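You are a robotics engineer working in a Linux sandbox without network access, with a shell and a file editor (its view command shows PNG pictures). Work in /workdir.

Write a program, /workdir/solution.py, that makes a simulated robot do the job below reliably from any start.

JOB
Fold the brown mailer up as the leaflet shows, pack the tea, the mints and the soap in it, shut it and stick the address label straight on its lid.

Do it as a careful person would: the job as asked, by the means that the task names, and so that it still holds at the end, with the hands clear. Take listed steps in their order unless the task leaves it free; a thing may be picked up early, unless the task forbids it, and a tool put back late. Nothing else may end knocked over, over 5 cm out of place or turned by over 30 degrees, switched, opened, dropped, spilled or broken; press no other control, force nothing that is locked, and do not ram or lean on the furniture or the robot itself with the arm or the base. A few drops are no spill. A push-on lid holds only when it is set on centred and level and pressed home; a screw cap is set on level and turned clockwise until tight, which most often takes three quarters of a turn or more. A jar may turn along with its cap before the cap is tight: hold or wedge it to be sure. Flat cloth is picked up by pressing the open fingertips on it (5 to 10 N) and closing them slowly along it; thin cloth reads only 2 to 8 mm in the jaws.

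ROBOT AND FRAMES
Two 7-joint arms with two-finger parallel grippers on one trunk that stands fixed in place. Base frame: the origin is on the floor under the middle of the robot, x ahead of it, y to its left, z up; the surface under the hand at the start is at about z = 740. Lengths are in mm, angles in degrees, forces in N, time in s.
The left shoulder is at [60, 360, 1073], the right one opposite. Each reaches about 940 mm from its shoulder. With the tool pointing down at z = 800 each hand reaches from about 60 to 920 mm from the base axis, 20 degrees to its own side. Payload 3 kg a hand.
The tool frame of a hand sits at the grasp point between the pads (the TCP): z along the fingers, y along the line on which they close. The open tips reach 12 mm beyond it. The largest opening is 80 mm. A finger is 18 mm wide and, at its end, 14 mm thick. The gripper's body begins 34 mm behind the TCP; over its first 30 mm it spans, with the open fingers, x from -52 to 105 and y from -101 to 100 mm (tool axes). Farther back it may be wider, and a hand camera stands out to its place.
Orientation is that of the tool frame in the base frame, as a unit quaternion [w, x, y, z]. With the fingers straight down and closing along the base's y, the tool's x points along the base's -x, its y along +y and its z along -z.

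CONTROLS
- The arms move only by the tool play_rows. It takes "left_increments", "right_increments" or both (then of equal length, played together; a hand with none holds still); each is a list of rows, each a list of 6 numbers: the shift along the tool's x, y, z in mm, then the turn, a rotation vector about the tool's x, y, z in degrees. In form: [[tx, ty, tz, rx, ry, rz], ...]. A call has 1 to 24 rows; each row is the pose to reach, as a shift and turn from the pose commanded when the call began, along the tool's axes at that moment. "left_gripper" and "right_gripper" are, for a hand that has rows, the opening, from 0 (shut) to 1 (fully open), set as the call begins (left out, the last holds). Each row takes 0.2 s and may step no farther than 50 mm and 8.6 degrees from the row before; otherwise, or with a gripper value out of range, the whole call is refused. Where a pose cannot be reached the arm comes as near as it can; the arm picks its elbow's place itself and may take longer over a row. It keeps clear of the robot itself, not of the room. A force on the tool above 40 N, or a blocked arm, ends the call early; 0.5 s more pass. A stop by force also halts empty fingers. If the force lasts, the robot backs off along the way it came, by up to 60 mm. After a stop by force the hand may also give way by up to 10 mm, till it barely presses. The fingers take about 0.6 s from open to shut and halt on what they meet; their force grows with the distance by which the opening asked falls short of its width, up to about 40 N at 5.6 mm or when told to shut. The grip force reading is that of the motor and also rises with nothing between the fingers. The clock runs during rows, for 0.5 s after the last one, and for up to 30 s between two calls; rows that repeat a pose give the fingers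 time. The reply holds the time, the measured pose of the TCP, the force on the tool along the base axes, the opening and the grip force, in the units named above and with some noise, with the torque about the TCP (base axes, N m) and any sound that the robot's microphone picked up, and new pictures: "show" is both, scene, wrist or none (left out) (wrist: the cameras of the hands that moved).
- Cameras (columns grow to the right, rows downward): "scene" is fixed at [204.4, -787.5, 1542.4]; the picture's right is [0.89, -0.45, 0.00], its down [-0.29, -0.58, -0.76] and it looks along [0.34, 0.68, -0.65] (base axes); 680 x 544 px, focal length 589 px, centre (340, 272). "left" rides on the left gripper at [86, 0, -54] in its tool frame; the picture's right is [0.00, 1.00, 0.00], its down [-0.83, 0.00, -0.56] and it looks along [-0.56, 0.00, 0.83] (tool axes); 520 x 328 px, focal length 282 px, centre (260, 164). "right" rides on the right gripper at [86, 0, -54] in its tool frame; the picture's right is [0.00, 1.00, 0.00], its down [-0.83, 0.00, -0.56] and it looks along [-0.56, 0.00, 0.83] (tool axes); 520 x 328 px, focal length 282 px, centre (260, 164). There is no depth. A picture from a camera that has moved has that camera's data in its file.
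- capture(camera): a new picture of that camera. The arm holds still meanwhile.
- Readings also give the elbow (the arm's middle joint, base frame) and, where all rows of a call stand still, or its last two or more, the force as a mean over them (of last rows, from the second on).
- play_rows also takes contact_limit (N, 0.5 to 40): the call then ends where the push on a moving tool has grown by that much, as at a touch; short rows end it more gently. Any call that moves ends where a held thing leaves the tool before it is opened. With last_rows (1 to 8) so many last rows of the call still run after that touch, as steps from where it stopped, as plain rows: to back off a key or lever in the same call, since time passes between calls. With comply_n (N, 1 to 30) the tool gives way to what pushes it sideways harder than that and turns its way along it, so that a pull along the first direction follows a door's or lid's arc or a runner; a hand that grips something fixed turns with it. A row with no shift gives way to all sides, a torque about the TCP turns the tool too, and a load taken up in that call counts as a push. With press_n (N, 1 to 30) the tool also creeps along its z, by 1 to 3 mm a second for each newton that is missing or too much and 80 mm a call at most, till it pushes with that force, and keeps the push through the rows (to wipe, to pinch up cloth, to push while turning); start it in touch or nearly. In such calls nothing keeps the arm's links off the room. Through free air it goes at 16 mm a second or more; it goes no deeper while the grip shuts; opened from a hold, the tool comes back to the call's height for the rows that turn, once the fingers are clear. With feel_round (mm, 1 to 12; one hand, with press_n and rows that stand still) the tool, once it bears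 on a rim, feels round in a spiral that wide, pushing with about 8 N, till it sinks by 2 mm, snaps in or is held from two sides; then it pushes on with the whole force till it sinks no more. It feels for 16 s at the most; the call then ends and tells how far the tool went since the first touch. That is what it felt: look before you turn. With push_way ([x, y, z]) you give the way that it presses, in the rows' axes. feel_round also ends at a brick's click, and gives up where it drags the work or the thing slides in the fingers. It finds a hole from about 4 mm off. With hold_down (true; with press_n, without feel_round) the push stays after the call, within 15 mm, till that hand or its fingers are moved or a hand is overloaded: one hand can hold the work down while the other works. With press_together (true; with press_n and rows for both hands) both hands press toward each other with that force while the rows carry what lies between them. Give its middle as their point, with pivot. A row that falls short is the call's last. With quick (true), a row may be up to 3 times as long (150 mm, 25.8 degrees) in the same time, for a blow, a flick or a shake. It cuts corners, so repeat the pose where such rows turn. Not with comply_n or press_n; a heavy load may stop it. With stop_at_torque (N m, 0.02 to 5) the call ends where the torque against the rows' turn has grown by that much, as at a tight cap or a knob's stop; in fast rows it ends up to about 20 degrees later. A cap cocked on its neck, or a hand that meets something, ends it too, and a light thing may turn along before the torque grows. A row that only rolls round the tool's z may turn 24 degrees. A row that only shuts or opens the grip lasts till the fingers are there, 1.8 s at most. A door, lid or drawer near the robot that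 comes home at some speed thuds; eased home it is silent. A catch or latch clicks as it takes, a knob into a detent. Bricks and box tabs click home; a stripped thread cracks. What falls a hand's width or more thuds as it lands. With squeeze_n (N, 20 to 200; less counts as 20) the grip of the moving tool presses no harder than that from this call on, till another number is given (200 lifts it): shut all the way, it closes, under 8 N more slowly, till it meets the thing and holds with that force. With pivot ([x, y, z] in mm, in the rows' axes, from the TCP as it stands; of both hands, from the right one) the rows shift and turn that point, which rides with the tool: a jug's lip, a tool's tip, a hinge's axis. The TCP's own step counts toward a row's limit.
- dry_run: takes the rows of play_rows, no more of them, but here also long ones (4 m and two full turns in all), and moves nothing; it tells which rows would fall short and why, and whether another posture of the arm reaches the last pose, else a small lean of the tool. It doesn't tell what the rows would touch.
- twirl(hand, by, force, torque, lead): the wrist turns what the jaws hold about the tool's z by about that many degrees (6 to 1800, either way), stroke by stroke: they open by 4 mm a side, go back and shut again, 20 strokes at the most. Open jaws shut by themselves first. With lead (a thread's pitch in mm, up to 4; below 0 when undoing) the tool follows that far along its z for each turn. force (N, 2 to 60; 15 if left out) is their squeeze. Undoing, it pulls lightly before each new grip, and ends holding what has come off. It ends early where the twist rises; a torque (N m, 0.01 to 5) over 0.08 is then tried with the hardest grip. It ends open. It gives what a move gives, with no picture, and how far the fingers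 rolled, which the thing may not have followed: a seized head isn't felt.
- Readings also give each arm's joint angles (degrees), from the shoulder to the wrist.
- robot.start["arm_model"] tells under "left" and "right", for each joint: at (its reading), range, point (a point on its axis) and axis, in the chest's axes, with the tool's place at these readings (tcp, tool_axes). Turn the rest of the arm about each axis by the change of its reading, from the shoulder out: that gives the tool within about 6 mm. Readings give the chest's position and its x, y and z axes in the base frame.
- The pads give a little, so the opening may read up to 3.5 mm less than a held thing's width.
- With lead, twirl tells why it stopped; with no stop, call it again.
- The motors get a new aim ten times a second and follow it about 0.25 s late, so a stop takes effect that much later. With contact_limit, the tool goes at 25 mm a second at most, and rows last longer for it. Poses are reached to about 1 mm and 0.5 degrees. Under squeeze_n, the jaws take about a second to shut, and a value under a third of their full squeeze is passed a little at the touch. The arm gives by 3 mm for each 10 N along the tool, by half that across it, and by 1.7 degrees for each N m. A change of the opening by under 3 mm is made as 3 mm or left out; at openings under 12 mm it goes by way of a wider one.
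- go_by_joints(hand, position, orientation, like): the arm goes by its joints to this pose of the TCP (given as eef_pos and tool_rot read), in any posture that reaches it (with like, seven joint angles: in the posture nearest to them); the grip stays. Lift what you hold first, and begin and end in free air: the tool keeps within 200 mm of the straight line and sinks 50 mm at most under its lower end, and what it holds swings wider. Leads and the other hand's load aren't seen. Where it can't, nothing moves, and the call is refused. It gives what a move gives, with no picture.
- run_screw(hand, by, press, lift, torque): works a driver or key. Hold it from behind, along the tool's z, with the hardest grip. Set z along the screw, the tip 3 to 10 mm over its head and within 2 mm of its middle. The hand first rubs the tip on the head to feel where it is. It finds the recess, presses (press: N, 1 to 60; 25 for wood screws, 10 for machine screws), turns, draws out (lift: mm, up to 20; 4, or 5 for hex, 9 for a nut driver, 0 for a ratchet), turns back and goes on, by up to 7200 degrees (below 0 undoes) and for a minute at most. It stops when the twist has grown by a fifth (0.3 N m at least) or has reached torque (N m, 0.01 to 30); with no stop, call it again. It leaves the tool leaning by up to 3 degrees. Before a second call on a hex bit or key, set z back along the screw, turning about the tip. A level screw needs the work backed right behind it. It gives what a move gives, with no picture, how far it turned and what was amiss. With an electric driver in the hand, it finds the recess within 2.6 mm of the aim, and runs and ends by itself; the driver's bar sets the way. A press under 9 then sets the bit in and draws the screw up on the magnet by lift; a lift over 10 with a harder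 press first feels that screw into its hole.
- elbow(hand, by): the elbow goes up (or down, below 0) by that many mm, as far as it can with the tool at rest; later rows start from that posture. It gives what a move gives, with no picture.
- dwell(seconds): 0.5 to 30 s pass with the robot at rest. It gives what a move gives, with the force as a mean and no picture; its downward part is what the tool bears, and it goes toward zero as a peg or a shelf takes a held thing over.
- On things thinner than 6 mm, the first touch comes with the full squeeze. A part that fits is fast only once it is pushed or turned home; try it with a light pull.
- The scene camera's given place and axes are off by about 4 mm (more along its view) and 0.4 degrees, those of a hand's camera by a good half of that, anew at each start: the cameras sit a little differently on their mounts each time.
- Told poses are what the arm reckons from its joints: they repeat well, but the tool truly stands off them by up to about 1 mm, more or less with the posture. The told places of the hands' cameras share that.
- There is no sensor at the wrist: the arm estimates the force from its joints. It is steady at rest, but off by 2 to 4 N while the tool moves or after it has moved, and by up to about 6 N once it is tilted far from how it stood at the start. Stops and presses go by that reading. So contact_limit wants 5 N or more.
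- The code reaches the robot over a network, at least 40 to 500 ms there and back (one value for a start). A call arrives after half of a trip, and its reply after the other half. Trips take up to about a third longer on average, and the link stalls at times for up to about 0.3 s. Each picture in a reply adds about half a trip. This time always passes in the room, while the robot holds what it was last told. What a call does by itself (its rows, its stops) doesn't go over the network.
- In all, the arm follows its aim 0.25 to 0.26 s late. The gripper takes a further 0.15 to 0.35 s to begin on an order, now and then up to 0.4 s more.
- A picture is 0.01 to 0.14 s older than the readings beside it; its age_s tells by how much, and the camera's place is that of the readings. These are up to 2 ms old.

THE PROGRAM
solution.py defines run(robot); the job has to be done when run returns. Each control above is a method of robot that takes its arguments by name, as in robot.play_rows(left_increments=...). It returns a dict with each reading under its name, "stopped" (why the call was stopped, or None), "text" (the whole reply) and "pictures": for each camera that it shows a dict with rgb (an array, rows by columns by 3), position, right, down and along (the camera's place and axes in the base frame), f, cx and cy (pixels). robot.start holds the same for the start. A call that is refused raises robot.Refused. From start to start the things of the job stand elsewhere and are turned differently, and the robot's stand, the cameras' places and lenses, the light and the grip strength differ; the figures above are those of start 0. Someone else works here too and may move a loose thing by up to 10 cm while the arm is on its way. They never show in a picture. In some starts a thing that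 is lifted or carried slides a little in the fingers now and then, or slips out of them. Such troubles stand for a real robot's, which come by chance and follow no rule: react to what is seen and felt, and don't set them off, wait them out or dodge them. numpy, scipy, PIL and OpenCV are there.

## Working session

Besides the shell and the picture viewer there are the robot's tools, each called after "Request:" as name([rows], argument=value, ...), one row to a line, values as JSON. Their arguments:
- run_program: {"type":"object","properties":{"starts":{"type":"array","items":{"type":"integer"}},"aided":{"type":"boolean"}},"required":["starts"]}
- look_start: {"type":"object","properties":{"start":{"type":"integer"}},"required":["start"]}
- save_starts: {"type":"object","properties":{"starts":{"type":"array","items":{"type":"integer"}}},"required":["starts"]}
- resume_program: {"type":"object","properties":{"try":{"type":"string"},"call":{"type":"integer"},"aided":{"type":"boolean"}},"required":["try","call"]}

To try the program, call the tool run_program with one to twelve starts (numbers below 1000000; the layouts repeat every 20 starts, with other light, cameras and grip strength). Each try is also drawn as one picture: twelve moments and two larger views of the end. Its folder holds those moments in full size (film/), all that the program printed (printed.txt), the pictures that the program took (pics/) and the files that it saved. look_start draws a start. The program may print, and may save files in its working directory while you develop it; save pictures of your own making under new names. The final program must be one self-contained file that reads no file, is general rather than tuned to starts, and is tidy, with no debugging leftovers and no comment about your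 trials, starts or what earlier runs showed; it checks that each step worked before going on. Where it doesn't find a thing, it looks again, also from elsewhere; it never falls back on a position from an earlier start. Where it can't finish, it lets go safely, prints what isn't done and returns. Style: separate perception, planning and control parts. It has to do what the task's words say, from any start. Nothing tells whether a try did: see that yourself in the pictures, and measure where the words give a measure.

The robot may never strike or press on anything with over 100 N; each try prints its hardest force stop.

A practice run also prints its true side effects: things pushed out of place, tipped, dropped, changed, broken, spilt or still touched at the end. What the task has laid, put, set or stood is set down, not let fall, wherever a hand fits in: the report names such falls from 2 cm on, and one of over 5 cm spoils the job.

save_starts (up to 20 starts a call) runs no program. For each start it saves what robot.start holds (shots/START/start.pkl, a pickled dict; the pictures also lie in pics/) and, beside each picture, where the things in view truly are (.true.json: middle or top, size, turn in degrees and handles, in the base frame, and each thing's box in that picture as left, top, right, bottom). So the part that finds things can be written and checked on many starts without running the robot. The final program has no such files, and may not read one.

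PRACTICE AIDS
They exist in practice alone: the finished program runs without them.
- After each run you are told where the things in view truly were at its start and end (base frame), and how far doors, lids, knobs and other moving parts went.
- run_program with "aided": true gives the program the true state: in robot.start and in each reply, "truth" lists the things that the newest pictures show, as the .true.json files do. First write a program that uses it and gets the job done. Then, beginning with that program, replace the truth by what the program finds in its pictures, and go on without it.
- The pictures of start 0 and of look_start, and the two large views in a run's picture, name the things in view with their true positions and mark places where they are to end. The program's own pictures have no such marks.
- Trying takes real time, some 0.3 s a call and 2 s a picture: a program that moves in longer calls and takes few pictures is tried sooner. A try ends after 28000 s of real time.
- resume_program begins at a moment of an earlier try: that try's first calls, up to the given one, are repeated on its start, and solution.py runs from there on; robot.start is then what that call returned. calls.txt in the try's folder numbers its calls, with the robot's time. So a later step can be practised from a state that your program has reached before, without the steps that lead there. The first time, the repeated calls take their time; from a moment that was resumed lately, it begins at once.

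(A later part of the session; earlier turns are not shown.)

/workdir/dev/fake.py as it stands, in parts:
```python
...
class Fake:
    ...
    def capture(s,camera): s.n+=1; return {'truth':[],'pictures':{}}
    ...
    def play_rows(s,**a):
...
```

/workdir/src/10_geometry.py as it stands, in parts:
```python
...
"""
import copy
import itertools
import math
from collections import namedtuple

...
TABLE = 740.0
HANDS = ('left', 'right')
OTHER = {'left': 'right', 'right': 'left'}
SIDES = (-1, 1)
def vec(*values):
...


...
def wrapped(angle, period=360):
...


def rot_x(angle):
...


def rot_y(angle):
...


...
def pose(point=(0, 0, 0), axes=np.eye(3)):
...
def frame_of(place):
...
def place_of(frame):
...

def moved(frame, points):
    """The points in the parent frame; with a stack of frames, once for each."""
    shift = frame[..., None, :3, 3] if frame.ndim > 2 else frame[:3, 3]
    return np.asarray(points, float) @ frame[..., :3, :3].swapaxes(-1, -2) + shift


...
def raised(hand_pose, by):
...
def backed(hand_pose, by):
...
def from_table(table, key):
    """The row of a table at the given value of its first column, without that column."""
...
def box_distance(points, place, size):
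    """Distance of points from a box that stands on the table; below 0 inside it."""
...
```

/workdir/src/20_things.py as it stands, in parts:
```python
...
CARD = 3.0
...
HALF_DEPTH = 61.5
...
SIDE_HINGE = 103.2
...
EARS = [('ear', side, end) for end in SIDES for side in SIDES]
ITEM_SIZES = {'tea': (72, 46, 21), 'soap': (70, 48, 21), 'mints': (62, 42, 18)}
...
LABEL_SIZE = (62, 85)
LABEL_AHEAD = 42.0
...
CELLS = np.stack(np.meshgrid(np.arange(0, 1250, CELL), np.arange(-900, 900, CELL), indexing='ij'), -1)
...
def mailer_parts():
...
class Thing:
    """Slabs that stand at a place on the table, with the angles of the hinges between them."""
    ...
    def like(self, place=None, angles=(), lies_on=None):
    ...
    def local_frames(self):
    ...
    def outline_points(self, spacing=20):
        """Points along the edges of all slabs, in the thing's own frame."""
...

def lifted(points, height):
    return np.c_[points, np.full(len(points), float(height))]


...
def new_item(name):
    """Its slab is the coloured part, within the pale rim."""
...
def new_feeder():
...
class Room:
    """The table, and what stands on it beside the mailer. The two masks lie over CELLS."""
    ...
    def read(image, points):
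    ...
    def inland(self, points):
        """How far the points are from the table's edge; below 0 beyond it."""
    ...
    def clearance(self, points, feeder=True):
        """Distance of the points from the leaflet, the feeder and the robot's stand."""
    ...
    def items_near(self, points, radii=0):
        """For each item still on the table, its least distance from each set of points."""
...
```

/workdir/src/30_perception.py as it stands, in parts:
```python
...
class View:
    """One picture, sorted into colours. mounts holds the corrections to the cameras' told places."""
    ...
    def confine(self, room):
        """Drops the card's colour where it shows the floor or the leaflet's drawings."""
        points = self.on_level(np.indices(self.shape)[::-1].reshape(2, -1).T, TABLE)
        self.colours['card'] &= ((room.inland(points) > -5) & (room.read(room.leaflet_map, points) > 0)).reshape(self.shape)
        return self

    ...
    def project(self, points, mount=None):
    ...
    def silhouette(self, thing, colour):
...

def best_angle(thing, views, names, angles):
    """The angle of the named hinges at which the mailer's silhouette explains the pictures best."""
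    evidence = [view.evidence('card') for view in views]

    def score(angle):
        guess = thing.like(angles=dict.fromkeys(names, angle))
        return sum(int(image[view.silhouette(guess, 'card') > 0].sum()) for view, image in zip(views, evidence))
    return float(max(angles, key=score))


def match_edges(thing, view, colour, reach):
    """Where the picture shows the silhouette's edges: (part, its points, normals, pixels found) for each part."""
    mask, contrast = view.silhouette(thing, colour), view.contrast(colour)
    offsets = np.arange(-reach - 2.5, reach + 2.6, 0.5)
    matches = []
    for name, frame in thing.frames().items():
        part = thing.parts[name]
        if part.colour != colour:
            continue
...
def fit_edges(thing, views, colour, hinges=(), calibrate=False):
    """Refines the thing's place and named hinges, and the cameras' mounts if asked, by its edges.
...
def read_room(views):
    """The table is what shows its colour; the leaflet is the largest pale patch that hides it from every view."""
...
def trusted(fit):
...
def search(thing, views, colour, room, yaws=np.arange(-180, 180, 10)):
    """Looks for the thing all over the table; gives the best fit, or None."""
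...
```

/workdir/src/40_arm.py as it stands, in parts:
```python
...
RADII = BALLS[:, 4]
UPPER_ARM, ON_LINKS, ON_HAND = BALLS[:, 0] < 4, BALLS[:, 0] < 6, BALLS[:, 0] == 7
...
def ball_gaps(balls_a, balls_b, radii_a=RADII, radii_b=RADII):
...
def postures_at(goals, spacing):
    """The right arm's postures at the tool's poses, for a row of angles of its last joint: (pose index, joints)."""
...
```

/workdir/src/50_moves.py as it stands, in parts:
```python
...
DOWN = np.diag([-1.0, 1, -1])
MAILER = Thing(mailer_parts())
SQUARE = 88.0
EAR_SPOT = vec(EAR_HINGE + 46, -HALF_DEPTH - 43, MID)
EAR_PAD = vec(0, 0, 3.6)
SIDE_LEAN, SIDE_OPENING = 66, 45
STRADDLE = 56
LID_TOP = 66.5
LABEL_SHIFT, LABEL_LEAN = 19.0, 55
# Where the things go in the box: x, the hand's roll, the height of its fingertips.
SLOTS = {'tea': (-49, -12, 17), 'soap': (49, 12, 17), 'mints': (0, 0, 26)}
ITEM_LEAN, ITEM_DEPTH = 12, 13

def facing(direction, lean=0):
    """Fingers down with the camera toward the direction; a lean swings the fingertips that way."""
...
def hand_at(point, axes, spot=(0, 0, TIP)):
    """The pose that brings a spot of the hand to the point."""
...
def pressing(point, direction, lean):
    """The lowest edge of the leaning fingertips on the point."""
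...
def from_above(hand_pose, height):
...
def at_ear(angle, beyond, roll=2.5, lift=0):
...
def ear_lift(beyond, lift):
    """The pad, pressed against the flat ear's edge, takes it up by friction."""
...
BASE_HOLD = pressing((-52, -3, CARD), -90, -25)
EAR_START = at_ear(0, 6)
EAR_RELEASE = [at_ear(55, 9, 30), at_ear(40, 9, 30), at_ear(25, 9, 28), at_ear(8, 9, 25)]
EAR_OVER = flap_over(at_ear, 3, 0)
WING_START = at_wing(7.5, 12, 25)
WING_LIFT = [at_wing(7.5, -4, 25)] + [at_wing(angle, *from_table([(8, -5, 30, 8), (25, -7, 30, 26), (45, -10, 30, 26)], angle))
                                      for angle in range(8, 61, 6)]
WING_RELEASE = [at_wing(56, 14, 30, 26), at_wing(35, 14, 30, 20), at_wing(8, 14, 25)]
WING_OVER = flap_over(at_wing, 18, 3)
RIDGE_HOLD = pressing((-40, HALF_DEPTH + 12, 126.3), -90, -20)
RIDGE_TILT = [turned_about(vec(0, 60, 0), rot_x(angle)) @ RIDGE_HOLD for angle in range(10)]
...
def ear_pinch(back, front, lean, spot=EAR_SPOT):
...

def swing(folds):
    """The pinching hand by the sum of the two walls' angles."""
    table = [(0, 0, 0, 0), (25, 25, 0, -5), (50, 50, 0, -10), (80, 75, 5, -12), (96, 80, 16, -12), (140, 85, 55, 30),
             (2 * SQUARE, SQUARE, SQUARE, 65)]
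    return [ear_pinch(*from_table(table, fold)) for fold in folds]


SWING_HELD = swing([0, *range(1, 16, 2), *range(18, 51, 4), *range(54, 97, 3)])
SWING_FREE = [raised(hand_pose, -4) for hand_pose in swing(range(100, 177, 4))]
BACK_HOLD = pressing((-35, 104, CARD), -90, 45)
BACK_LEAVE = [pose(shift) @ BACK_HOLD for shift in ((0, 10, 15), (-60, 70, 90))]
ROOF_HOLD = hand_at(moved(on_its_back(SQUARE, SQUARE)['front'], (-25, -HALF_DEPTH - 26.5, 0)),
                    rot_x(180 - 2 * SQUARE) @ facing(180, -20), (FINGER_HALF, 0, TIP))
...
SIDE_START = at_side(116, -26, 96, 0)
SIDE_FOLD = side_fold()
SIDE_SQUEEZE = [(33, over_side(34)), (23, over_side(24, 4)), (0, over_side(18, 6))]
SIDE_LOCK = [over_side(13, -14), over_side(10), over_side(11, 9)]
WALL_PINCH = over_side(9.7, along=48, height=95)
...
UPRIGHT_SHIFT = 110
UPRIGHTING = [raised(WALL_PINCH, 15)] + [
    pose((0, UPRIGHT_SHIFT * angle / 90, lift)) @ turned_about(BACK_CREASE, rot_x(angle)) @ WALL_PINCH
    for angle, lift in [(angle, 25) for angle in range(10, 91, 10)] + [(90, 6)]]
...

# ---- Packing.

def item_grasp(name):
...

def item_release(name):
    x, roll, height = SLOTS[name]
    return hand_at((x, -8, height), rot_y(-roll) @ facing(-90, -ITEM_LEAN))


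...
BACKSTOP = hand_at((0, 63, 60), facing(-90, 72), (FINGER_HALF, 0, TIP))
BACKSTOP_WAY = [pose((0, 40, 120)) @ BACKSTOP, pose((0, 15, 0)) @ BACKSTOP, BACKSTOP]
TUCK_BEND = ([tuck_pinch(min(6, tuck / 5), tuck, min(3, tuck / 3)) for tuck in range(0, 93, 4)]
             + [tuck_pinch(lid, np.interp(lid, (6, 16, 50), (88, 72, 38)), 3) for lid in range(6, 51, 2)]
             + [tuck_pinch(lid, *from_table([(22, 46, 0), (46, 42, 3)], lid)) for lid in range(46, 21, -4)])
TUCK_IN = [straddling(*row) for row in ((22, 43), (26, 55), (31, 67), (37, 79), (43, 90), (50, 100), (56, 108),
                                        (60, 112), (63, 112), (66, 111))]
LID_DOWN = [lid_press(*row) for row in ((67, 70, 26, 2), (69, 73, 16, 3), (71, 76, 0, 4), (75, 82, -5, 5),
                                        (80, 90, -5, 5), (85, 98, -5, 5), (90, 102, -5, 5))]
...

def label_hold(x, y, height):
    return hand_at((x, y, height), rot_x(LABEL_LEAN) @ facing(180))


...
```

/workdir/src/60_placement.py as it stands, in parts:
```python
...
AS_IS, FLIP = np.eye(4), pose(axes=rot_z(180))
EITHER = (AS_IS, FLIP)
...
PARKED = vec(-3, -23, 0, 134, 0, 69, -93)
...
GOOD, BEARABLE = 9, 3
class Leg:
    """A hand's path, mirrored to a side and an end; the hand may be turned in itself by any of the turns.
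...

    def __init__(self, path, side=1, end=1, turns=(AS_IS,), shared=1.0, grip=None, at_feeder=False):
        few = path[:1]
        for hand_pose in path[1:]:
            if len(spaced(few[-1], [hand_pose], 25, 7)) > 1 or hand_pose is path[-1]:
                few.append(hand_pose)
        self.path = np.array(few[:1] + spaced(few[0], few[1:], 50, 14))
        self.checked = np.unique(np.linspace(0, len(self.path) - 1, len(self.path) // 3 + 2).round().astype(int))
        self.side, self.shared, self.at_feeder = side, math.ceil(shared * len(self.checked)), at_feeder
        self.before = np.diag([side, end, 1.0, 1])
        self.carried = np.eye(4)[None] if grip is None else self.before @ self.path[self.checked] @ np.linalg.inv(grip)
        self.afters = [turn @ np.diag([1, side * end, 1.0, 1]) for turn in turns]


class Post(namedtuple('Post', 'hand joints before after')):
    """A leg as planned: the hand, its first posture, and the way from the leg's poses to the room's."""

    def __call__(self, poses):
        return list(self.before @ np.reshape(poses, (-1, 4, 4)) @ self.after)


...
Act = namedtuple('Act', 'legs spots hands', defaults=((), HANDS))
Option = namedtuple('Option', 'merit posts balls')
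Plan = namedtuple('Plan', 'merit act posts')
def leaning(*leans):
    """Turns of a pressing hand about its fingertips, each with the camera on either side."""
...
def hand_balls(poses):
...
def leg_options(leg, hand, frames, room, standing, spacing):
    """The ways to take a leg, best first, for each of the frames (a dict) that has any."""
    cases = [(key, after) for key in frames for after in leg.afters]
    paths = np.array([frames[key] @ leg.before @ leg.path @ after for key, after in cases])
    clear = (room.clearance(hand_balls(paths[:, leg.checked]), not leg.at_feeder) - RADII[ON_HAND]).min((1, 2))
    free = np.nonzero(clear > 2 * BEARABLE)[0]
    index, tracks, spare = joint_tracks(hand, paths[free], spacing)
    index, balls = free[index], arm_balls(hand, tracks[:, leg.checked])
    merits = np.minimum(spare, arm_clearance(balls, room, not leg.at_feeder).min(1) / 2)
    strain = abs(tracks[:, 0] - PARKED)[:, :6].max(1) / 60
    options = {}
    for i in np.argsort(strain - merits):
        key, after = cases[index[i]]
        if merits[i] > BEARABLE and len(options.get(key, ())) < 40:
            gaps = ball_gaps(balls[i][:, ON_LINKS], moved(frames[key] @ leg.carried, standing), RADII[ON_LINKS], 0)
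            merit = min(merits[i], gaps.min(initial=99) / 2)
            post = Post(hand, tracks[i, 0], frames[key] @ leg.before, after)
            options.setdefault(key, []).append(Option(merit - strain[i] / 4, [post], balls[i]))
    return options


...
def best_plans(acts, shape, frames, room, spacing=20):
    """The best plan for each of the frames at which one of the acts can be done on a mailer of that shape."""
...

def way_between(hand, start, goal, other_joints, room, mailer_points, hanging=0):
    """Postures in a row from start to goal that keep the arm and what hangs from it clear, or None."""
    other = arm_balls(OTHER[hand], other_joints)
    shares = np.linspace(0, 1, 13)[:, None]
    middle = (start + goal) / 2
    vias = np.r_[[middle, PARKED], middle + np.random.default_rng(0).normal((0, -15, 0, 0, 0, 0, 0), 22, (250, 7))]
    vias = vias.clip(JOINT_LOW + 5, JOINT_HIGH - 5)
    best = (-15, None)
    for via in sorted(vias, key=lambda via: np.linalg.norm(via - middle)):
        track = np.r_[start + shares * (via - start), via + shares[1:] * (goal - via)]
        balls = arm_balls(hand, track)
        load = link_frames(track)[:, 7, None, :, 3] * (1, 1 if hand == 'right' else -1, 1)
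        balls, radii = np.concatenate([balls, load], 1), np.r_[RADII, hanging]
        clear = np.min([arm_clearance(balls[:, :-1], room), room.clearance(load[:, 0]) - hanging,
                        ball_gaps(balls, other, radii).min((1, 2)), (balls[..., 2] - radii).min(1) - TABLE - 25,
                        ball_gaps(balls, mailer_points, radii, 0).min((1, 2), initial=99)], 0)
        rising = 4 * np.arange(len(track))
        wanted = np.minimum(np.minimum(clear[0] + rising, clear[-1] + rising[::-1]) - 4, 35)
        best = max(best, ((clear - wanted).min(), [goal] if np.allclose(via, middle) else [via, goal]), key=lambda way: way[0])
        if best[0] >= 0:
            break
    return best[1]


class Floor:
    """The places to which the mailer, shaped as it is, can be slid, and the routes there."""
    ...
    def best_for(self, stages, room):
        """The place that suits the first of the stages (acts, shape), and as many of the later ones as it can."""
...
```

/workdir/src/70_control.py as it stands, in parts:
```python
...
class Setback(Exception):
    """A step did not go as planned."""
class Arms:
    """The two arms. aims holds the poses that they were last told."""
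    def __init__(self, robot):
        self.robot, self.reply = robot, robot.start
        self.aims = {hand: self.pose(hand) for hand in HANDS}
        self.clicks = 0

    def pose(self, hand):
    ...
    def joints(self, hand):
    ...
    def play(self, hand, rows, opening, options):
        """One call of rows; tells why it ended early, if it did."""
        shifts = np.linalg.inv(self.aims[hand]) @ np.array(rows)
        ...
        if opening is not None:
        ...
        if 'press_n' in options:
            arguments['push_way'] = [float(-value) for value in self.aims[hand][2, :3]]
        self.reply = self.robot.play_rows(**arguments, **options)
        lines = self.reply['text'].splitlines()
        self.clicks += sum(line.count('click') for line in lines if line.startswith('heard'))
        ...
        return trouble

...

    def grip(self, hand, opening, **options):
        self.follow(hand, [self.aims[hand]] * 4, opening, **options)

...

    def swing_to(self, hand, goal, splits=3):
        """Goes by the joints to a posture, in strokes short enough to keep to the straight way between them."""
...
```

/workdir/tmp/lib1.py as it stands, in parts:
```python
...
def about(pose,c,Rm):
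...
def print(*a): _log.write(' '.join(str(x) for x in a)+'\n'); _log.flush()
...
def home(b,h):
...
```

```bash
cd /workdir && python - <<'P'
s=open('src/30_perception.py').read()
s=s.replace("(room.inland(points) > -5)","(room.inland(points) > 10)")
a=s.index('def best_angle'); b=s.index('def match_edges')
s=s[:a]+'''def best_angle(thing, views, hinge):
    """The hinge's angle at which the mailer's silhouette explains the pictures best; in doubt, the one it has."""
    evidence = [view.evidence('card') for view in views]

    def score(angle):
        guess = thing.like(angles={hinge: angle})
        return (sum(int(image[view.silhouette(guess, 'card') > 0].sum()) for view, image in zip(views, evidence))
                - abs(angle - thing.angles.get(hinge, 0)) / 2)
    coarse = max(range(-6, 127, 12), key=score)
    return float(max(range(coarse - 9, coarse + 10, 3), key=score))


'''+s[b:]
s+='''

def refound(thing, views, colour, room):
    """The thing where it was, else wherever it now is; None if the views don't show it."""
    fit = fit_edges(thing, views, colour) if thing.place is not None else None
    fit = fit if trusted(fit) else search(thing, views, colour, room)
    return fit.thing if trusted(fit) else None


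def read_hinges(mailer, views, hinges):
    for _ in range(2):
        for hinge in hinges:
            mailer = mailer.like(angles={hinge: best_angle(mailer, views, hinge)})
        mailer = fit_edges(mailer, views, 'card').thing
    return fit_edges(mailer, views, 'card', hinges)


def read_mailer(shapes, views, room, hinges):
    """The mailer in whichever of the shapes fits best, with the named hinges measured; None if none fits."""
    fits = [read_hinges(shape, views, hinges) for shape in shapes]
    if max(fit.share for fit in fits) < 0.85:
        found = [search(shape, views, 'card', room, shape.place[2] + np.arange(-60, 61, 10)) for shape in shapes]
        fits += [read_hinges(fit.thing, views, hinges) for fit in found if fit]
    best = max(fits, key=lambda fit: fit.share)
    return best.thing if trusted(best) else None


class Eyes:
    def __init__(self, robot):
        self.robot = robot
        self.mounts = {hand: np.zeros(6) for hand in HANDS}

    def view(self, hand):
        return View(hand, self.robot.capture(camera=hand)['pictures'][hand], self.mounts)
'''
open('src/30_perception.py','w').write(s)

s=open('src/50_moves.py').read()
s=s.replace("SLOTS = {'tea': (-49, -12, 17), 'soap': (49, 12, 17), 'mints': (0, 0, 26)}","SLOTS = {'tea': (-49, -12, 17), 'mints': (52, 12, 14), 'soap': (2.5, 0, 26)}")
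s=s.replace('''def swing(folds):
    """The pinching hand by the sum of the two walls' angles."""
''','''def swing(folds, least=(0, 0)):
    """The pinching hand by the sum of the two walls' angles, with walls that already stand at the least angles."""
''').replace('''    return [ear_pinch(*from_table(table, fold)) for fold in folds]


SWING_HELD = swing([0, *range(1, 16, 2), *range(18, 51, 4), *range(54, 97, 3)])
SWING_FREE = [raised(hand_pose, -4) for hand_pose in swing(range(100, 177, 4))]
''','''    return [ear_pinch(*np.maximum(from_table(table, fold), (*least, -90))) for fold in folds]


def swing_held(least):
    return swing([0, *range(1, 16, 2), *range(18, 51, 4), *range(54, 97, 3)], least)


def swing_free(least):
    return [raised(hand_pose, -4) for hand_pose in swing(range(100, 177, 4), least)]


def swing_leave(pinch):
    return [backed(pinch, 60), pose((70, 60, 110)) @ pinch]


''')
s=s.replace('''# ---- Packing.
''','''# ---- Sliding the mailer: (hand's pose, opening) for the ways to hold it; with no opening the hand presses on it.

def holds(mailer):
    frames, angle = mailer.local_frames(), mailer.angle
    locked = [side for side in SIDES if mailer.locked(side)]
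    if mailer.shut:
        return [(pressing((0, 0, LID_TOP), direction, -25), None) for direction in (0, 90, 180, 270)]
    if locked and mailer.lies_on == 'base':
        return [(hand_at((side * 100, -38, 50), facing(-90, -20)), 36) for side in locked]
    if locked:
        return [(hand_at((side * 96, 95, 105), facing(direction)), 80) for side in locked for direction in (0, 180)]
    pinches = [(hand_at(moved(frames[ear], EAR_SPOT * (ear[1], -ear[2], 1)), facing(direction), EAR_PAD), 50)
               for ear in EARS if mailer.stands(ear) and frames[ear][1, 1] > 0.98 for direction in (90, -90)]
    return pinches or [(pressing((0, 90, CARD), direction, -25), None) for direction in (0, 90, 180, 270)]


# ---- Packing.
''').replace("frames, angle = mailer.local_frames(), mailer.angle\n","frames = mailer.local_frames()\n")
s=s.replace("MAILER = Thing(mailer_parts())\n","MAILER = Mailer(mailer_parts())\n")
open('src/50_moves.py','w').write(s)

s=open('src/20_things.py').read()
s=s.replace('''def lifted(points, height):''','''class Mailer(Thing):
    def angle(self, hinge):
        return self.angles.get(hinge, 0)

    def stands(self, flap):
        return self.angle(flap) > 70

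    def locked(self, side):
        return all(self.angle(hinge) == angle for hinge, angle in side_locked(side).items())

    @property
    def shut(self):
        return self.angle('lid') > 86


def side_locked(side):
    return {('wall', side): 90, ('rim', side): 80, ('lining', side): 99.5}


def lifted(points, height):''')
open('src/20_things.py','w').write(s)

s=open('src/60_placement.py').read()
a=s.index('class Post('); b=s.index('Option = ')
s=s[:a]+'''# A leg as planned: the hand, its first posture, and what stands before and after each of the leg's poses.
Post = namedtuple('Post', 'hand joints before after')
# Legs that the hands take in turn to work on a subject; spots of the mailer that have to lie on the table;
# who may begin; points that the mailer passes on the way.
Act = namedtuple('Act', 'subject legs spots hands sweep', defaults=((), HANDS, np.zeros((0, 3))))
'''+s[b:]
s=s.replace("Post(hand, tracks[i, 0], frames[key] @ leg.before, after)","Post(hand, tracks[i, 0], leg.before, after)")
s=s.replace('''def way_between(''','''def best_plan(acts, shape, frame, room):
    return best_plans(acts, shape, {0: frame}, room, 6).get(0)


def points_passed(plan, frame):
    """Centres and radii of balls that cover what the hands and the mailer pass through."""
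    balls = [hand_balls(frame @ post.before @ leg.path @ post.after) for leg, post in zip(plan.act.legs, plan.posts)]
    return (np.vstack([np.vstack(balls).reshape(-1, 3), moved(frame, plan.act.sweep)]),
            np.r_[np.tile(RADII[ON_HAND], sum(map(len, balls))), np.zeros(len(plan.act.sweep))])


def free_places(name, taken, room):
    """Places for an item well clear of the points taken and of the other things, the most out of the way first."""
    place = room.items[name].place
    spots = lifted(CELLS[::6, ::6].reshape(-1, 2), TABLE + CARD)
    clear = np.min([room.inland(spots) + 40, room.clearance(spots) - 20,
                    ball_gaps(spots, taken, np.zeros(len(spots)), 0).min(1) + 20,
                    *[box_distance(spots, item.place, ITEM_SIZES[other]) + 25
                      for other, item in room.items.items() if other != name]], 0)
    spots = spots[clear > 110, :2]
    remoteness = np.minimum(abs(spots[:, 1]), 570) - 0.4 * np.linalg.norm(spots - place[:2], axis=1)
    return [vec(*spot, place[2]) for spot in spots[np.argsort(-remoteness)[:60]]]


def way_between(''')
open('src/60_placement.py','w').write(s)
P
cat > src/65_acts.py <<'P'
ON_BACK_SPOTS = [(-90, HALF_DEPTH), (90, HALF_DEPTH), (0, 150)]
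UPRIGHT_SPOTS = [(x, y) for x in (-100, 100) for y in (-90, 60)]
C_SHAPE = MAILER.like(angles={**dict.fromkeys(EARS, 90), 'back': SQUARE, 'front': SQUARE}, lies_on='back')


def ear_acts(*ears):
    work = from_above(EAR_START, 170) + ear_lift(-3, 0) + EAR_RELEASE + EAR_OVER + [raised(EAR_OVER[-1], 100)]
    return [Act(ear, [Leg(from_above(BASE_HOLD, 170), *ear[1:], EITHER), Leg(work, *ear[1:], EITHER)],
                [(ear[1] * 170, ear[2] * 92), (ear[1] * -52, 0)]) for ear in ears]


def side_leg(side):
    return Leg(from_above(SIDE_START, 90) + SIDE_FOLD + SIDE_LOCK + [backed(SIDE_LOCK[-1], 70)], side)


def side_sweep(side):
    return np.array([(side * (SIDE_HINGE + radius * c), HALF_DEPTH + radius * s, CARD)
                     for radius in (50, 95, 140) for c, s in map(cos_sin, range(-10, 91, 10))])


def swing_acts(least=(0, 0)):
    held, free = swing_held(least), swing_free(least)
    return [Act(side, [Leg(from_above(BACK_HOLD, 110), side, turns=leaning(0, -22)),
                       Leg([raised(held[0], 150)] + held + free, side, shared=0.55),
                       Leg(from_above(ROOF_HOLD, 90), side, turns=EITHER), side_leg(side)],
                ON_BACK_SPOTS, sweep=side_sweep(side)) for side in SIDES]


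def side_acts(*sides):
    return [Act(side, [Leg(from_above(RIDGE_HOLD, 90), side, turns=EITHER), side_leg(side)],
                ON_BACK_SPOTS, sweep=side_sweep(side)) for side in sides]


def wing_acts(*sides):
    work = from_above(WING_START, 170) + WING_LIFT + WING_RELEASE + WING_OVER + [raised(WING_OVER[-1], 130)]
    return [Act(side, [Leg(from_above(RIDGE_HOLD, 90) + RIDGE_TILT, side, turns=EITHER), Leg(work, side)],
                ON_BACK_SPOTS + [(0, 195)]) for side in sides]


def upright_acts():
    way = from_above(backed(WALL_PINCH, 45), 110) + [WALL_PINCH] + UPRIGHTING + [backed(UPRIGHTING[-1], 70)]
    return [Act(side, [Leg(way, side)], [(x, UPRIGHT_SHIFT + y) for x in (-100, 100) for y in (-55, 55)]) for side in SIDES]


def slide_acts(mailer, route):
    moves = np.linalg.inv(mailer.frame) @ np.array([frame_of(place) for place in route])
    sweep = moved(moves, mailer.outline_points(25)).reshape(-1, 3)
    return [Act((list(moves @ hold), opening), [Leg([backed(hold, 110), *moves @ hold, backed(moves[-1] @ hold, 110)], grip=hold)],
                sweep=sweep) for hold, opening in holds(mailer)]


def grasp_acts(name, hands):
    return [Act(name, [Leg(from_above(item_grasp(name), ITEM_HOVER), way, way)], hands=hands) for way in SIDES]


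def release_acts(name, hands):
    return [Act(name, [Leg(item_way_in(name))], UPRIGHT_SPOTS, hands)]


def shut_acts():
    work = [raised(TUCK_BEND[0], 60)] + TUCK_BEND + [backed(TUCK_BEND[-1], 45)] + TUCK_IN + LID_DOWN
    return [Act('lid', [Leg(BACKSTOP_WAY), Leg(work + [raised(LID_DOWN[-1], 70)], turns=EITHER)], UPRIGHT_SPOTS)]


def label_picks(room):
    """A plan for each hand and each way round in which it can take the label."""
    plans = [best_plan([Act(lean, [Leg(label_pick(lean) + label_peel(lean), turns=(flip,), at_feeder=True)], hands=(hand,))],
                       None, room.feeder.frame, room) for hand in HANDS for flip in EITHER for lean in PICK_LEANS]
    plans = sorted(filter(None, plans), key=lambda plan: (plan.merit < GOOD, -plan.act.subject))
    return list({(plan.posts[0].hand, plan.posts[0].after[0, 0]): plan for plan in reversed(plans)}.values())


def label_acts(picks):
    return [Act(pick, [Leg(label_laying(), way, way, (pick.posts[0].after,)), Leg(LABEL_PRESS_WAY, way, way)],
                UPRIGHT_SPOTS, (pick.posts[0].hand,)) for pick in picks for way in SIDES]
P
python - <<'P'
s=open('/workdir/src/50_moves.py').read()
s=s.replace("ITEM_LEAN, ITEM_DEPTH = 12, 13","ITEM_LEAN, ITEM_DEPTH, ITEM_HOVER = 12, 13, 110")
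s=s.replace('''def item_release(name):
    x, roll, height = SLOTS[name]
    return hand_at((x, -8, height), rot_y(-roll) @ facing(-90, -ITEM_LEAN))
''','''def item_way_in(name):
    x, roll, height = SLOTS[name]
    release = hand_at((x, -8, height), rot_y(-roll) @ facing(-90, -ITEM_LEAN))
    return [pose((0, -50, 170)) @ release, backed(release, 70), backed(release, 10), release]
''')
a=s.index('def label_hold')
s=s[:a]+'''def label_hold(x, y, height, lean=LABEL_LEAN):
    return hand_at((x, y, height), rot_x(lean) @ facing(180))


def label_pick(lean):
    """In the feeder's frame, as the next."""
    return [label_hold(0, y - LABEL_AHEAD, height, lean) for y, height in ((-75, 160), (-60, 80), (-29, 80))]


def label_peel(lean):
    return [label_hold(0, y - LABEL_AHEAD, height, lean) for y, height in ((-26, 90), (-20, 105), (-10, 125), (-10, 200))]


def label_laying():
    """In the mailer's frame, as the rest."""
    return [label_hold(LABEL_SHIFT, -14, 220), label_hold(LABEL_SHIFT, -14, 125)] + [
        label_hold(LABEL_SHIFT, LABEL_SIZE[1] / 2 - math.sqrt((73.2 + over / 30) ** 2 - over ** 2), LID_TOP + over)
        for over in (49, 44, 38, 32, 26, 20)]


def label_press(y):
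    return pressing((LABEL_SHIFT, y, LID_TOP), 90, -20)


LABEL_PRESS_WAY = [pose((0, 40, 140)) @ label_press(20), label_press(20)]
'''
s=s.replace("LABEL_SHIFT, LABEL_LEAN = 19.0, 55","LABEL_SHIFT, LABEL_LEAN, PICK_LEANS = 19.0, 55, (55, 45, 35)")
open('/workdir/src/50_moves.py','w').write(s)
P
grep -n "label_lay_acts" -A3 tmp/t3.py | head; ls runs/061*/pics | tail -5
```

```text
369_scene.png
371_right.json
371_right.png
372_scene.json
372_scene.png
```

```bash
cd /workdir && python - <<'P'
s=open('src/50_moves.py').read()
s=s.replace('"""In the mailer\'s frame, as the rest."""','"""From the spot under the middle of the label\'s place, as the rest."""')
s=s.replace("label_hold(LABEL_SHIFT, ","label_hold(0, ").replace("pressing((LABEL_SHIFT, y, LID_TOP), 90, -20)","pressing((0, y, LID_TOP), 90, -20)")
s=s.replace("LABEL_SHIFT, LABEL_LEAN, PICK_LEANS = 19.0, 55, (55, 45, 35)","LABEL_PLACE = pose((19, 0, 0))\nLABEL_LEAN, PICK_LEANS = 55, (55, 45, 35)")
open('src/50_moves.py','w').write(s)
s=open('src/60_placement.py').read()
s=s.replace("shared=1.0, grip=None, at_feeder=False):","shared=1.0, grip=None, at_feeder=False, origin=AS_IS):")
s=s.replace("self.before = np.diag([side, end, 1.0, 1])","self.before = origin @ np.diag([side, end, 1.0, 1])")
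open('src/60_placement.py','w').write(s)
s=open('src/65_acts.py').read()
s=s.replace("[Leg(label_laying(), way, way, (pick.posts[0].after,)), Leg(LABEL_PRESS_WAY, way, way)],\n","[Leg(label_laying(), way, way, (pick.posts[0].after,), origin=LABEL_PLACE),\n                       Leg(LABEL_PRESS_WAY, way, way, origin=LABEL_PLACE)],\n")
open('src/65_acts.py','w').write(s)

s=open('src/70_control.py').read()
s=s.replace("        self.clicks = 0\n","        self.clicks, self.last_moved = 0, HANDS[0]\n")
s=s.replace("        self.reply = self.robot.play_rows(**arguments, **options)\n","        self.reply, self.last_moved = self.robot.play_rows(**arguments, **options), hand\n")
a=s.index("    def grip("); b=s.index("    def swing_to")
s=s[:a]+'''    def withdraw(self, hand):
        """Lets go, backs out along the fingers and rises."""
        if self.pose(hand)[2, 3] < TABLE + 230:
            self.follow(hand, [self.aims[hand]] * 3, self.opening(hand) + 12)
            out = backed(self.aims[hand], 60)
            for goal in (out, raised(out, max(TABLE + 230 - out[2, 3], 0))):
                with contextlib.suppress(Setback):
                    self.follow(hand, [goal], step=20)

'''+s[b:]
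open('src/70_control.py','w').write(s)
s=open('src/10_geometry.py').read()
s=s.replace("import copy\n","import contextlib\nimport copy\n")
open('src/10_geometry.py','w').write(s)
P
cat > src/75_bench.py <<'P'
class Hand:
    """A hand at a planned leg. It is given poses as the leg was, and takes them where the thing now is."""

    def __init__(self, bench, post, frame=None):
        self.bench, self.arms, self.post, self.name, self.frame = bench, bench.arms, post, post.hand, frame

    @property
    def before(self):
        return (self.bench.mailer.frame if self.frame is None else self.frame) @ self.post.before

    @property
    def aim(self):
        return np.linalg.inv(self.before) @ self.arms.aims[self.name] @ np.linalg.inv(self.post.after)

    @property
    def give(self):
        return self.arms.give(self.name) @ self.before[:3, :3]

    @property
    def opening(self):
        return self.arms.opening(self.name)

    def arrive(self, hanging=0):
        self.bench.travel(self.name, self.post.joints, hanging)

    def follow(self, poses, opening=None, **options):
        self.arms.follow(self.name, list(self.before @ np.array(poses) @ self.post.after), opening, **options)

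    def grip(self, opening, **options):
        self.follow([self.aim] * 4, opening, **options)

    def touch(self, contact, opening=80):
        self.follow([raised(contact, 25), raised(contact, 6)], opening, step=25)
        self.follow([raised(contact, -1)], step=1.5)

    def press(self, force, poses=None, hold=True):
        """Presses down with this force, on the spot or along the poses; with hold, till the hand is moved."""
        self.follow(poses or [self.aim] * 6, step=6, turn=2, press_n=force, hold_down=hold)

    def rise(self, height):
        self.follow([raised(self.aim, height)])


class Bench:
    """What is known of the table, and the means to look at it, get about over it and arrange it."""

    # Where the right hand looks round from; the left one mirrors it.
    LOOKOUTS = [pose((480, -200, 1030), facing(-110)), pose((340, -280, 1150), facing(170)), pose((640, -230, 1100), facing(-10))]

    def __init__(self, robot):
        self.arms, self.eyes = Arms(robot), Eyes(robot)
        self.room = Room(CELLS[..., 0] >= 0, CELLS[..., 0] < 0)
        self.mailer = MAILER
        self.shapes, self.unsure = [], []

    # ---- Getting about.

    def travel(self, hand, joints, hanging=0):
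        points = np.zeros((0, 3)) if self.mailer.place is None else moved(self.mailer.frame, self.mailer.outline_points(30))
        way = way_between(hand, self.arms.joints(hand), joints, self.arms.joints(OTHER[hand]), self.room, points, hanging)
        if way is None:
            raise Setback(f'no clear way for the {hand} arm')
        for posture in way:
            self.arms.swing_to(hand, posture)

    def park(self, *hands):
        for hand in hands or (self.arms.last_moved, OTHER[self.arms.last_moved]):
            if abs(self.arms.joints(hand) - PARKED).max() > 8:
                self.travel(hand, PARKED)

    def stand_back(self):
        hands = self.arms.last_moved, OTHER[self.arms.last_moved]
        for hand in hands:
            self.arms.withdraw(hand)
        for hand in hands * 2:
            with contextlib.suppress(Setback):
                self.park(hand)

    # ---- Looking.

    def views(self, *hands):
        return [self.eyes.view(hand).confine(self.room) for hand in hands or HANDS]

    def views_all_round(self):
        views = []
        self.park()
        for hand in HANDS:
            for lookout in self.LOOKOUTS:
                postures = postures_at(lookout[None], 10)[1]
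                self.travel(hand, postures[abs(postures - PARKED)[:, :6].max(1).argmin()])
                views += self.views(hand)
            self.park(hand)
            views += self.views(hand)
        return views

    def survey(self):
        """Reads the room, finds the things and corrects the cameras' mounts by the flat mailer's edges."""
        views = self.views_all_round()
        self.room = read_room(views)
        views = [view.confine(self.room) for view in views]
        fit = search(MAILER, views, 'card', self.room)
        fit = fit and fit_edges(fit.thing, views, 'card', calibrate=True)
        if not trusted(fit):
            raise Setback('the mailer is not to be seen')
        self.mailer = fit.thing
        self.room.items = {name: refound(new_item(name), views, name, self.room) for name in ITEM_SIZES}
        self.room.feeder = refound(new_feeder(), views, 'white', self.room)
        if not all([self.room.feeder, *self.room.items.values()]):
            self.room.items, self.mailer = {}, MAILER
            raise Setback('not all of the things are to be seen')

    def expect(self, *hinges, shapes=()):
        """Names the hinges that the next look has to measure, and other shapes that the mailer may have by then."""
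        self.unsure, self.shapes = list(hinges), list(shapes)

    def look(self):
        self.park()
        for look in (self.views, self.views_all_round):
            views = look()
            mailer = read_mailer([self.mailer, *self.shapes], views, self.room, self.unsure)
            if mailer:
                break
        else:
            raise Setback('the mailer is not to be made out')
        self.mailer = mailer
        self.expect()
        self.follow_things(views)
        return views

    def follow_things(self, views):
        room = self.room
        room.items = {name: refound(item, views, name, room) or item for name, item in room.items.items()}
        room.feeder = room.feeder and (refound(room.feeder, views, 'white', room) or room.feeder)

    def confirm(self, hand):
        """Makes sure, with this hand's camera, that the mailer is still where it was seen."""
        fit = fit_edges(self.mailer, self.views(hand), 'card')
        if fit.share < 0.6 or distance_between(fit.thing.place, self.mailer.place) > 8:
            raise Setback('the mailer has moved')

    # ---- Arranging.

    def prepare(self, *stages):
        """Makes the first of the stages (acts, shape) possible, if need be by sliding the mailer to a place that
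        also suits the later ones. Gives what the chosen act works on, and its hands.
        """
        goal = None
        for _ in range(8):
            plan = best_plan(*stages[0], self.mailer.frame, self.room)
            if goal is None and not (plan and plan.merit > GOOD):
                goal = Floor(self.mailer, self.room).best_for(stages, self.room)
            slide = None
            if goal is not None and distance_between(goal, self.mailer.place) > (20 if plan else 4):
                slide = plan_slide(self.mailer, goal, self.room)
            if not (slide or plan):
                break
            if self.make_room(slide or plan):
                continue
            if not slide:
                return plan.act.subject, *[Hand(self, post) for post in plan.posts]
            self.slide(slide)
        raise Setback('no place found at which the arms can do the next step')

    def slide(self, plan):
        (path, opening), hand = plan.act.subject, Hand(self, plan.posts[0], self.mailer.frame)
        hand.arrive()
        self.confirm(OTHER[hand.name])
        if opening is None:
            hand.touch(path[0])
            hand.press(10, path, hold=False)
        else:
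            hand.follow([backed(path[0], 45), path[0]], opening, step=20)
            hand.grip(0, squeeze_n=20)
            hand.follow(path, step=12, turn=3, carrying=True)
            hand.grip(opening, squeeze_n=200)
        self.mailer = self.mailer.like(place_of(self.mailer.frame @ path[-1] @ np.linalg.inv(path[0])))
        hand.follow([backed(path[-1], 110)], step=25)
        self.expect(*[ear for ear in EARS if self.mailer.stands(ear) and not self.mailer.angle(('wall', ear[1]))])
        self.look()

    def make_room(self, plan):
        """Moves an item that is in the way of the plan, if there is one."""
        points, radii = points_passed(plan, self.mailer.frame)
        name = next((name for name, gap in self.room.items_near(points, radii).items() if gap < 12), None)
        if name is None:
            return False
        taken = np.vstack([points, moved(self.mailer.frame, self.mailer.outline_points())])
        frames = dict(enumerate(map(frame_of, free_places(name, taken, self.room))))
        hand = self.pick(name, HANDS)
        plans = best_plans(grasp_acts(name, (hand.name,)), None, frames, self.room)
        spot = min(plans, key=lambda key: (plans[key].merit < GOOD, key), default=None)
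        if spot is not None:
            hand = Hand(self, plans[spot].posts[0], frames[spot])
            hand.arrive(hanging=45)
        self.put(hand, name, [raised(item_grasp(name), 10), item_grasp(name)])
        hand.rise(ITEM_HOVER)
        self.room.items[name] = new_item(name).like(place_of(hand.frame))
        self.look()
        return True

    def pick(self, name, hands):
        """Takes an item off the table; gives the hand that holds it."""
        grasp, width = item_grasp(name), ITEM_SIZES[name][1]
        for _ in range(4):
            item = self.room.items[name]
            plan = best_plan(grasp_acts(name, hands), None, item.frame, self.room)
            if not plan:
                raise Setback(f'the {name} is out of reach')
            hand = Hand(self, plan.posts[0], item.frame)
            self.park(OTHER[hand.name])
            hand.arrive()
            hand.follow([raised(grasp, ITEM_HOVER)], width + 22)
            seen = refound(item, self.views(hand.name), name, self.room)
            if seen and distance_between(seen.place, item.place) < 8:
                break
            self.room.items[name] = seen or refound(item, self.views_all_round(), name, self.room) or item
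        else:
            raise Setback(f'the {name} is not to be found')
        hand.frame = seen.frame
        hand.follow([raised(grasp, 30)], step=30)
        hand.follow([grasp], step=6)
        hand.grip(0, squeeze_n=20)
        if abs(hand.opening - width) > 5:
            raise Setback(f'the {name} is not in the jaws')
        hand.follow([raised(grasp, ITEM_HOVER)], step=25, carrying=True)
        return hand

    def put(self, hand, name, way):
        """Sets the held item down at the end of the way, or where it touches just before."""
        hand.follow(way[:-1], step=25, carrying=True)
        if hand.opening < ITEM_SIZES[name][1] - 5:
            raise Setback(f'the {name} has slipped out')
        with contextlib.suppress(Setback):
            hand.follow(way[-1:], step=2, contact_limit=6)
        hand.grip(ITEM_SIZES[name][1] + 7, squeeze_n=200)
P
cat > src/80_job.py <<'P'
# ======================================================================================
# The job
# ======================================================================================

def wall_angles(mailer):
    return max(mailer.angle('back'), 0), max(mailer.angle('front'), 0)


def fold_ear(bench):
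    """Bends one ear up for good."""
    mailer = bench.mailer
    flat = [ear for ear in EARS if not mailer.stands(ear)]
    ear, holder, worker = bench.prepare((ear_acts(*flat), mailer), *[(ear_acts(ear), mailer) for ear in flat],
                                        (swing_acts(), C_SHAPE))
    bench.expect(ear)
    holder.arrive()
    bench.confirm(worker.name)
    holder.touch(BASE_HOLD)
    holder.press(25)
    worker.arrive()
    for _ in range(5):
        if bench.mailer.angle(ear) > 14:
            worker.follow(from_above(EAR_RELEASE[-1], 40), 80)
            break
        worker.follow([raised(EAR_START, 20), raised(EAR_START, 4)], 80, step=30)
        worker.follow([raised(EAR_START, -2)], step=1.5)
        lift = worker.give[2] - 2.3
        worker.follow([at_ear(0, 6, lift=lift), at_ear(0, -2, lift=lift)], step=1.5)
        beyond = np.clip(worker.give[0] - 5.5, -8, 2)
        worker.follow([at_ear(0, beyond, lift=lift)], step=1.5)
        worker.follow(ear_lift(beyond, lift + 0.5))
        worker.follow(EAR_RELEASE)
        if best_angle(bench.mailer, bench.views(worker.name), ear) > 14:
            break
    else:
        raise Setback('the ear keeps slipping off the pad')
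    worker.follow(EAR_OVER + [raised(EAR_OVER[-1], 100)])
    holder.rise(170)
    bench.mailer = bench.mailer.like(angles={ear: 90})
    bench.look()


def raise_walls(bench):
    """Swings the back and front wall up, so that the mailer lies on its back, and locks the first side."""
    least = wall_angles(bench.mailer)
    held, free = swing_held(least), swing_free(least)
    side, holder, swinger, roofer, worker = bench.prepare(
        (swing_acts(least), C_SHAPE), *[(side_acts(side), C_SHAPE) for side in SIDES])
    holder.arrive()
    bench.confirm(swinger.name)
    bench.mailer = bench.mailer.like(lies_on='back')
    bench.expect('back', 'front')
    holder.touch(BACK_HOLD)
    holder.press(22)
    swinger.arrive()
    swinger.follow(from_above(held[0], 40), 50, step=20)
    swinger.grip(0)
    if swinger.opening > 6:
        raise Setback('the ear is not in the jaws')
    swinger.follow(held)
    bench.mailer = bench.mailer.like(angles={'back': 80, 'front': 16})
    holder.follow(BACK_LEAVE, step=15)
    bench.park(holder.name)
    swinger.follow(free)
    bench.mailer = bench.mailer.like(angles={'back': 85, 'front': 83})
    square_walls(bench, swinger, side)
    roofer.arrive()
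    roofer.touch(ROOF_HOLD, 36)
    swinger.grip(24)
    roofer.press(24)
    swinger.follow(swing_leave(swinger.aim), step=30)
    bench.mailer = bench.mailer.like(angles=dict.fromkeys(('back', 'front'), SQUARE))
    lock_side(bench, side, roofer, worker)


def square_walls(bench, swinger, side):
    """Measures the walls that hang on the pinched ear, and brings them square."""
    fit = read_hinges(bench.mailer, bench.views(), ['back', 'front'])
    back, front = wall_angles(fit.thing)
    if not trusted(fit) or min(back, front) < 70:
        raise Setback('the walls have not come up')
    bench.mailer = fit.thing
    swinger.follow([pose(ear_pinch(SQUARE, SQUARE, 0)[:3, 3] - ear_pinch(back, front, 0)[:3, 3]) @ swinger.aim], step=2)


def lock_side(bench, side, holder, worker):
    """Folds a side wall round the ears, rolls its lining in and squeezes it till its tabs click."""
    hinges = list(side_locked(side))
    bench.expect(*bench.unsure, *hinges)
    worker.arrive()
    worker.follow(from_above(SIDE_START, 30), SIDE_OPENING)
    worker.follow(SIDE_FOLD, step=20)
    for opening, hand_pose in SIDE_SQUEEZE:
        worker.follow([hand_pose], step=3, turn=3)
        worker.grip(opening)
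    before = bench.arms.clicks
    for _ in range(3):
        worker.follow(SIDE_LOCK, 0, step=3, turn=2)
        if bench.arms.clicks - before > 1:
            break
    if bench.arms.clicks > before:
        bench.mailer = bench.mailer.like(angles={**side_locked(side), 'back': 90, 'front': 90})
        bench.expect()
    worker.grip(30)
    worker.follow([backed(SIDE_LOCK[-1], 70), raised(backed(SIDE_LOCK[-1], 90), 60)], step=20)
    holder.rise(90)
    bench.look()


def lock_second_side(bench):
    mailer = bench.mailer
    loose = [side for side in SIDES if not mailer.locked(side)]
    side, holder, worker = bench.prepare((side_acts(*loose), mailer), *[(wing_acts(side), mailer) for side in SIDES])
    holder.arrive()
    bench.confirm(worker.name)
    holder.touch(RIDGE_HOLD)
    holder.press(22)
    lock_side(bench, side, holder, worker)


def fold_wing(bench):
    """Tips the box so that a finger gets under a wing of the lid, and bends the wing up for good."""
    mailer = bench.mailer
    flat = [side for side in SIDES if not mailer.stands(('wing', side))]
    side, holder, worker = bench.prepare((wing_acts(*flat), mailer), *[(wing_acts(side), mailer) for side in flat],
                                         (upright_acts(), mailer))
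    bench.expect(('wing', side))
    holder.arrive()
    bench.confirm(worker.name)
    holder.touch(RIDGE_HOLD)
    holder.press(22)
    worker.arrive()
    if bench.mailer.angle(('wing', side)) < 14:
        holder.press(20, RIDGE_TILT)
        worker.follow(from_above(WING_START, 20), 80)
        worker.follow(WING_LIFT, step=8)
        worker.follow(WING_RELEASE, step=20)
        holder.press(24, RIDGE_TILT[::-1])
    worker.follow([raised(WING_START, 20), WING_START], 80)
    worker.follow(WING_OVER, step=12)
    worker.rise(130)
    holder.rise(90)
    bench.mailer = bench.mailer.like(angles={('wing', side): 90})
    bench.look()


def set_upright(bench):
    mailer = bench.mailer
    _, hand = bench.prepare((upright_acts(), mailer))
    hand.frame = bench.mailer.frame
    hand.arrive()
    bench.confirm(OTHER[hand.name])
    hand.follow([backed(WALL_PINCH, 45), WALL_PINCH], 36, step=25)
    hand.grip(0)
    if not 4 < hand.opening < 15:
        raise Setback('the side wall is not in the jaws')
    bench.expect(shapes=[bench.mailer])
    bench.mailer = bench.mailer.like(place_of(hand.frame @ pose((0, UPRIGHT_SHIFT, 0))), lies_on='base')
    hand.follow(UPRIGHTING, step=30, carrying=True)
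    hand.follow([raised(UPRIGHTING[-1], -8)], step=2)
    hand.grip(36)
    hand.follow([backed(hand.aim, 70)], step=30)
    bench.look()


def closing_stages(bench):
    shut = bench.mailer.like(angles={'lid': 90, 'tuck': 90})
    return (shut_acts(), bench.mailer), (label_acts(label_picks(bench.room)), shut)


def pack_item(bench):
    room = bench.room
    hands = {name: [hand for hand in HANDS if best_plan(grasp_acts(name, (hand,)), None, item.frame, room)]
             for name, item in room.items.items()}
    name, hand = bench.prepare(*[(release_acts(name, hands[name]), bench.mailer) for name in hands], *closing_stages(bench))
    bench.pick(name, (hand.name,))
    hand.arrive(hanging=45)
    bench.confirm(OTHER[hand.name])
    way = item_way_in(name)
    bench.put(hand, name, way)
    hand.follow(way[1::-1], step=20)
    inside = lies_inside(name, bench.mailer, bench.views(hand.name))
    if inside:
        del room.items[name]
    bench.look()


def shut_lid(bench):
    """Bends the tuck and the lid forward, leads the tuck in behind the front wall and presses the lid home."""
    _, backstop, worker = bench.prepare(*closing_stages(bench))
    backstop.arrive()
    bench.confirm(worker.name)
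    bench.expect('lid', 'tuck')
    backstop.follow(BACKSTOP_WAY[:2], 80, step=30)
    backstop.follow([BACKSTOP], step=4)
    worker.arrive()
    if bench.mailer.angle('tuck') < 25:
        worker.follow(from_above(TUCK_BEND[0], 40), 40, step=15)
        worker.grip(0)
        worker.follow(TUCK_BEND)
        worker.grip(40)
        worker.follow([backed(TUCK_BEND[-1], 45)])
    worker.follow([backed(TUCK_IN[0], 70), backed(TUCK_IN[0], 25)], STRADDLE)
    worker.follow(TUCK_IN + LID_DOWN, step=5, turn=3)
    worker.follow([raised(LID_DOWN[-1], 70)], step=10)
    bench.mailer = bench.mailer.like(angles={'lid': 90, 'tuck': 90})
    backstop.follow(BACKSTOP_WAY[1::-1], step=30)
    bench.look()


def stick_label(bench):
    """Takes the label by its free end, lays it on the lid and presses it on from end to end."""
    pick, layer, presser = bench.prepare(closing_stages(bench)[1])
    feeder, lean = bench.room.feeder, pick.act.subject
    picker = Hand(bench, pick.posts[0], feeder.frame)
    picker.arrive()
    picker.follow(label_pick(lean)[:2], 30, step=30)
    picker.follow(label_pick(lean)[2:], step=8)
    picker.grip(0)
    picker.follow(label_peel(lean), step=6)
    layer.arrive(hanging=70)
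    bench.confirm(presser.name)
    laying = label_laying()
    layer.follow(laying[:2], step=25)
    layer.follow(laying[2:], step=4)
    presser.arrive()
    presser.touch(label_press(20), 25)
    presser.press(10)
    layer.grip(12)
    layer.follow([pose((0, -25, 0)) @ laying[-1]], step=3)
    layer.follow([pose((0, -40, 150)) @ laying[-1]])
    bench.park(layer.name)
    for y in (0, -18, -36, 36):
        presser.rise(12)
        presser.follow([raised(label_press(y), 8), label_press(y)], step=10)
        presser.press(10, hold=False)
    presser.rise(140)
    bench.room.feeder.angles['taken'] = 1
    bench.look()


def steps_left(bench):
    """What is not yet done, in order, as (words, step)."""
    mailer, room = bench.mailer, bench.room
    locked = sum(map(mailer.locked, SIDES))
    steps = [('find the things', Bench.survey, mailer.place is None),
             ('fold the ears', fold_ear, not all(map(mailer.stands, EARS))),
             ('raise the walls', raise_walls, locked == 0),
             ('lock the side walls', lock_second_side, locked < 2),
             ('fold the wings', fold_wing, not all(mailer.stands(('wing', side)) for side in SIDES)),
             ('set the box upright', set_upright, mailer.lies_on != 'base' or locked < 2),
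             ('pack the ' + ', '.join(room.items or ITEM_SIZES), pack_item, room.items or mailer.place is None),
             ('shut the lid', shut_lid, not mailer.shut),
             ('stick the label on', stick_label, not (room.feeder and room.feeder.angles))]
    return [(words, step) for words, step, due in steps if due]


def do_job(bench):
    tries = Counter()
    while steps_left(bench):
        words, step = steps_left(bench)[0]
        tries[step] += 1
        if tries[step] > 10:
            break
        try:
            step(bench)
        except Setback as setback:
            print(f'{words}: {setback}')
            bench.stand_back()
            with contextlib.suppress(Setback):
                if bench.mailer.place is not None:
                    bench.look()
    bench.stand_back()
    for words, _ in steps_left(bench):
        print('not done:', words)


def run(robot):
    do_job(Bench(robot))
P
python - <<'P'
s=open('/workdir/src/10_geometry.py').read()
s=s.replace("from collections import namedtuple","from collections import Counter, namedtuple")
s=s.replace('''def moved(frame, points):''','''def distance_between(place, other):
    """A degree of yaw counts as 2 mm."""
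    return math.hypot(*(place[:2] - other[:2]), 2 * wrapped(place[2] - other[2]))


def moved(frame, points):''')
open('/workdir/src/10_geometry.py','w').write(s)
s=open('/workdir/src/65_acts.py').read()
s=s.replace('''def grasp_acts(''','''def plan_slide(mailer, goal, room):
    """A plan that slides the mailer as far toward the goal as one hold allows, or None."""
    route = Floor(mailer, room).route(goal)
    for count in sorted({math.ceil(share * len(route)) for share in (1, 0.8, 0.6, 0.45, 0.3, 0.2)} - {1}, reverse=True):
        plan = best_plan(slide_acts(mailer, route[:count]), mailer, mailer.frame, room)
        if plan:
            return plan
    return None


def grasp_acts(''')
open('/workdir/src/65_acts.py','w').write(s)
s=open('/workdir/src/30_perception.py').read()
s=s.replace('''class Eyes:''','''def lies_inside(name, mailer, views):
    """Whether the item's colour shows on a level within the open box."""
    points = moved(mailer.frame, lifted(np.mgrid[-92:93:4, -56:57:4].reshape(2, -1).T, CARD + ITEM_SIZES[name][2]))
    return max(view.read(view.colours[name], view.project(points)).sum() for view in views) * 16 > 600


class Eyes:''')
open('/workdir/src/30_perception.py','w').write(s)
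P
```

```text
(no output)
```

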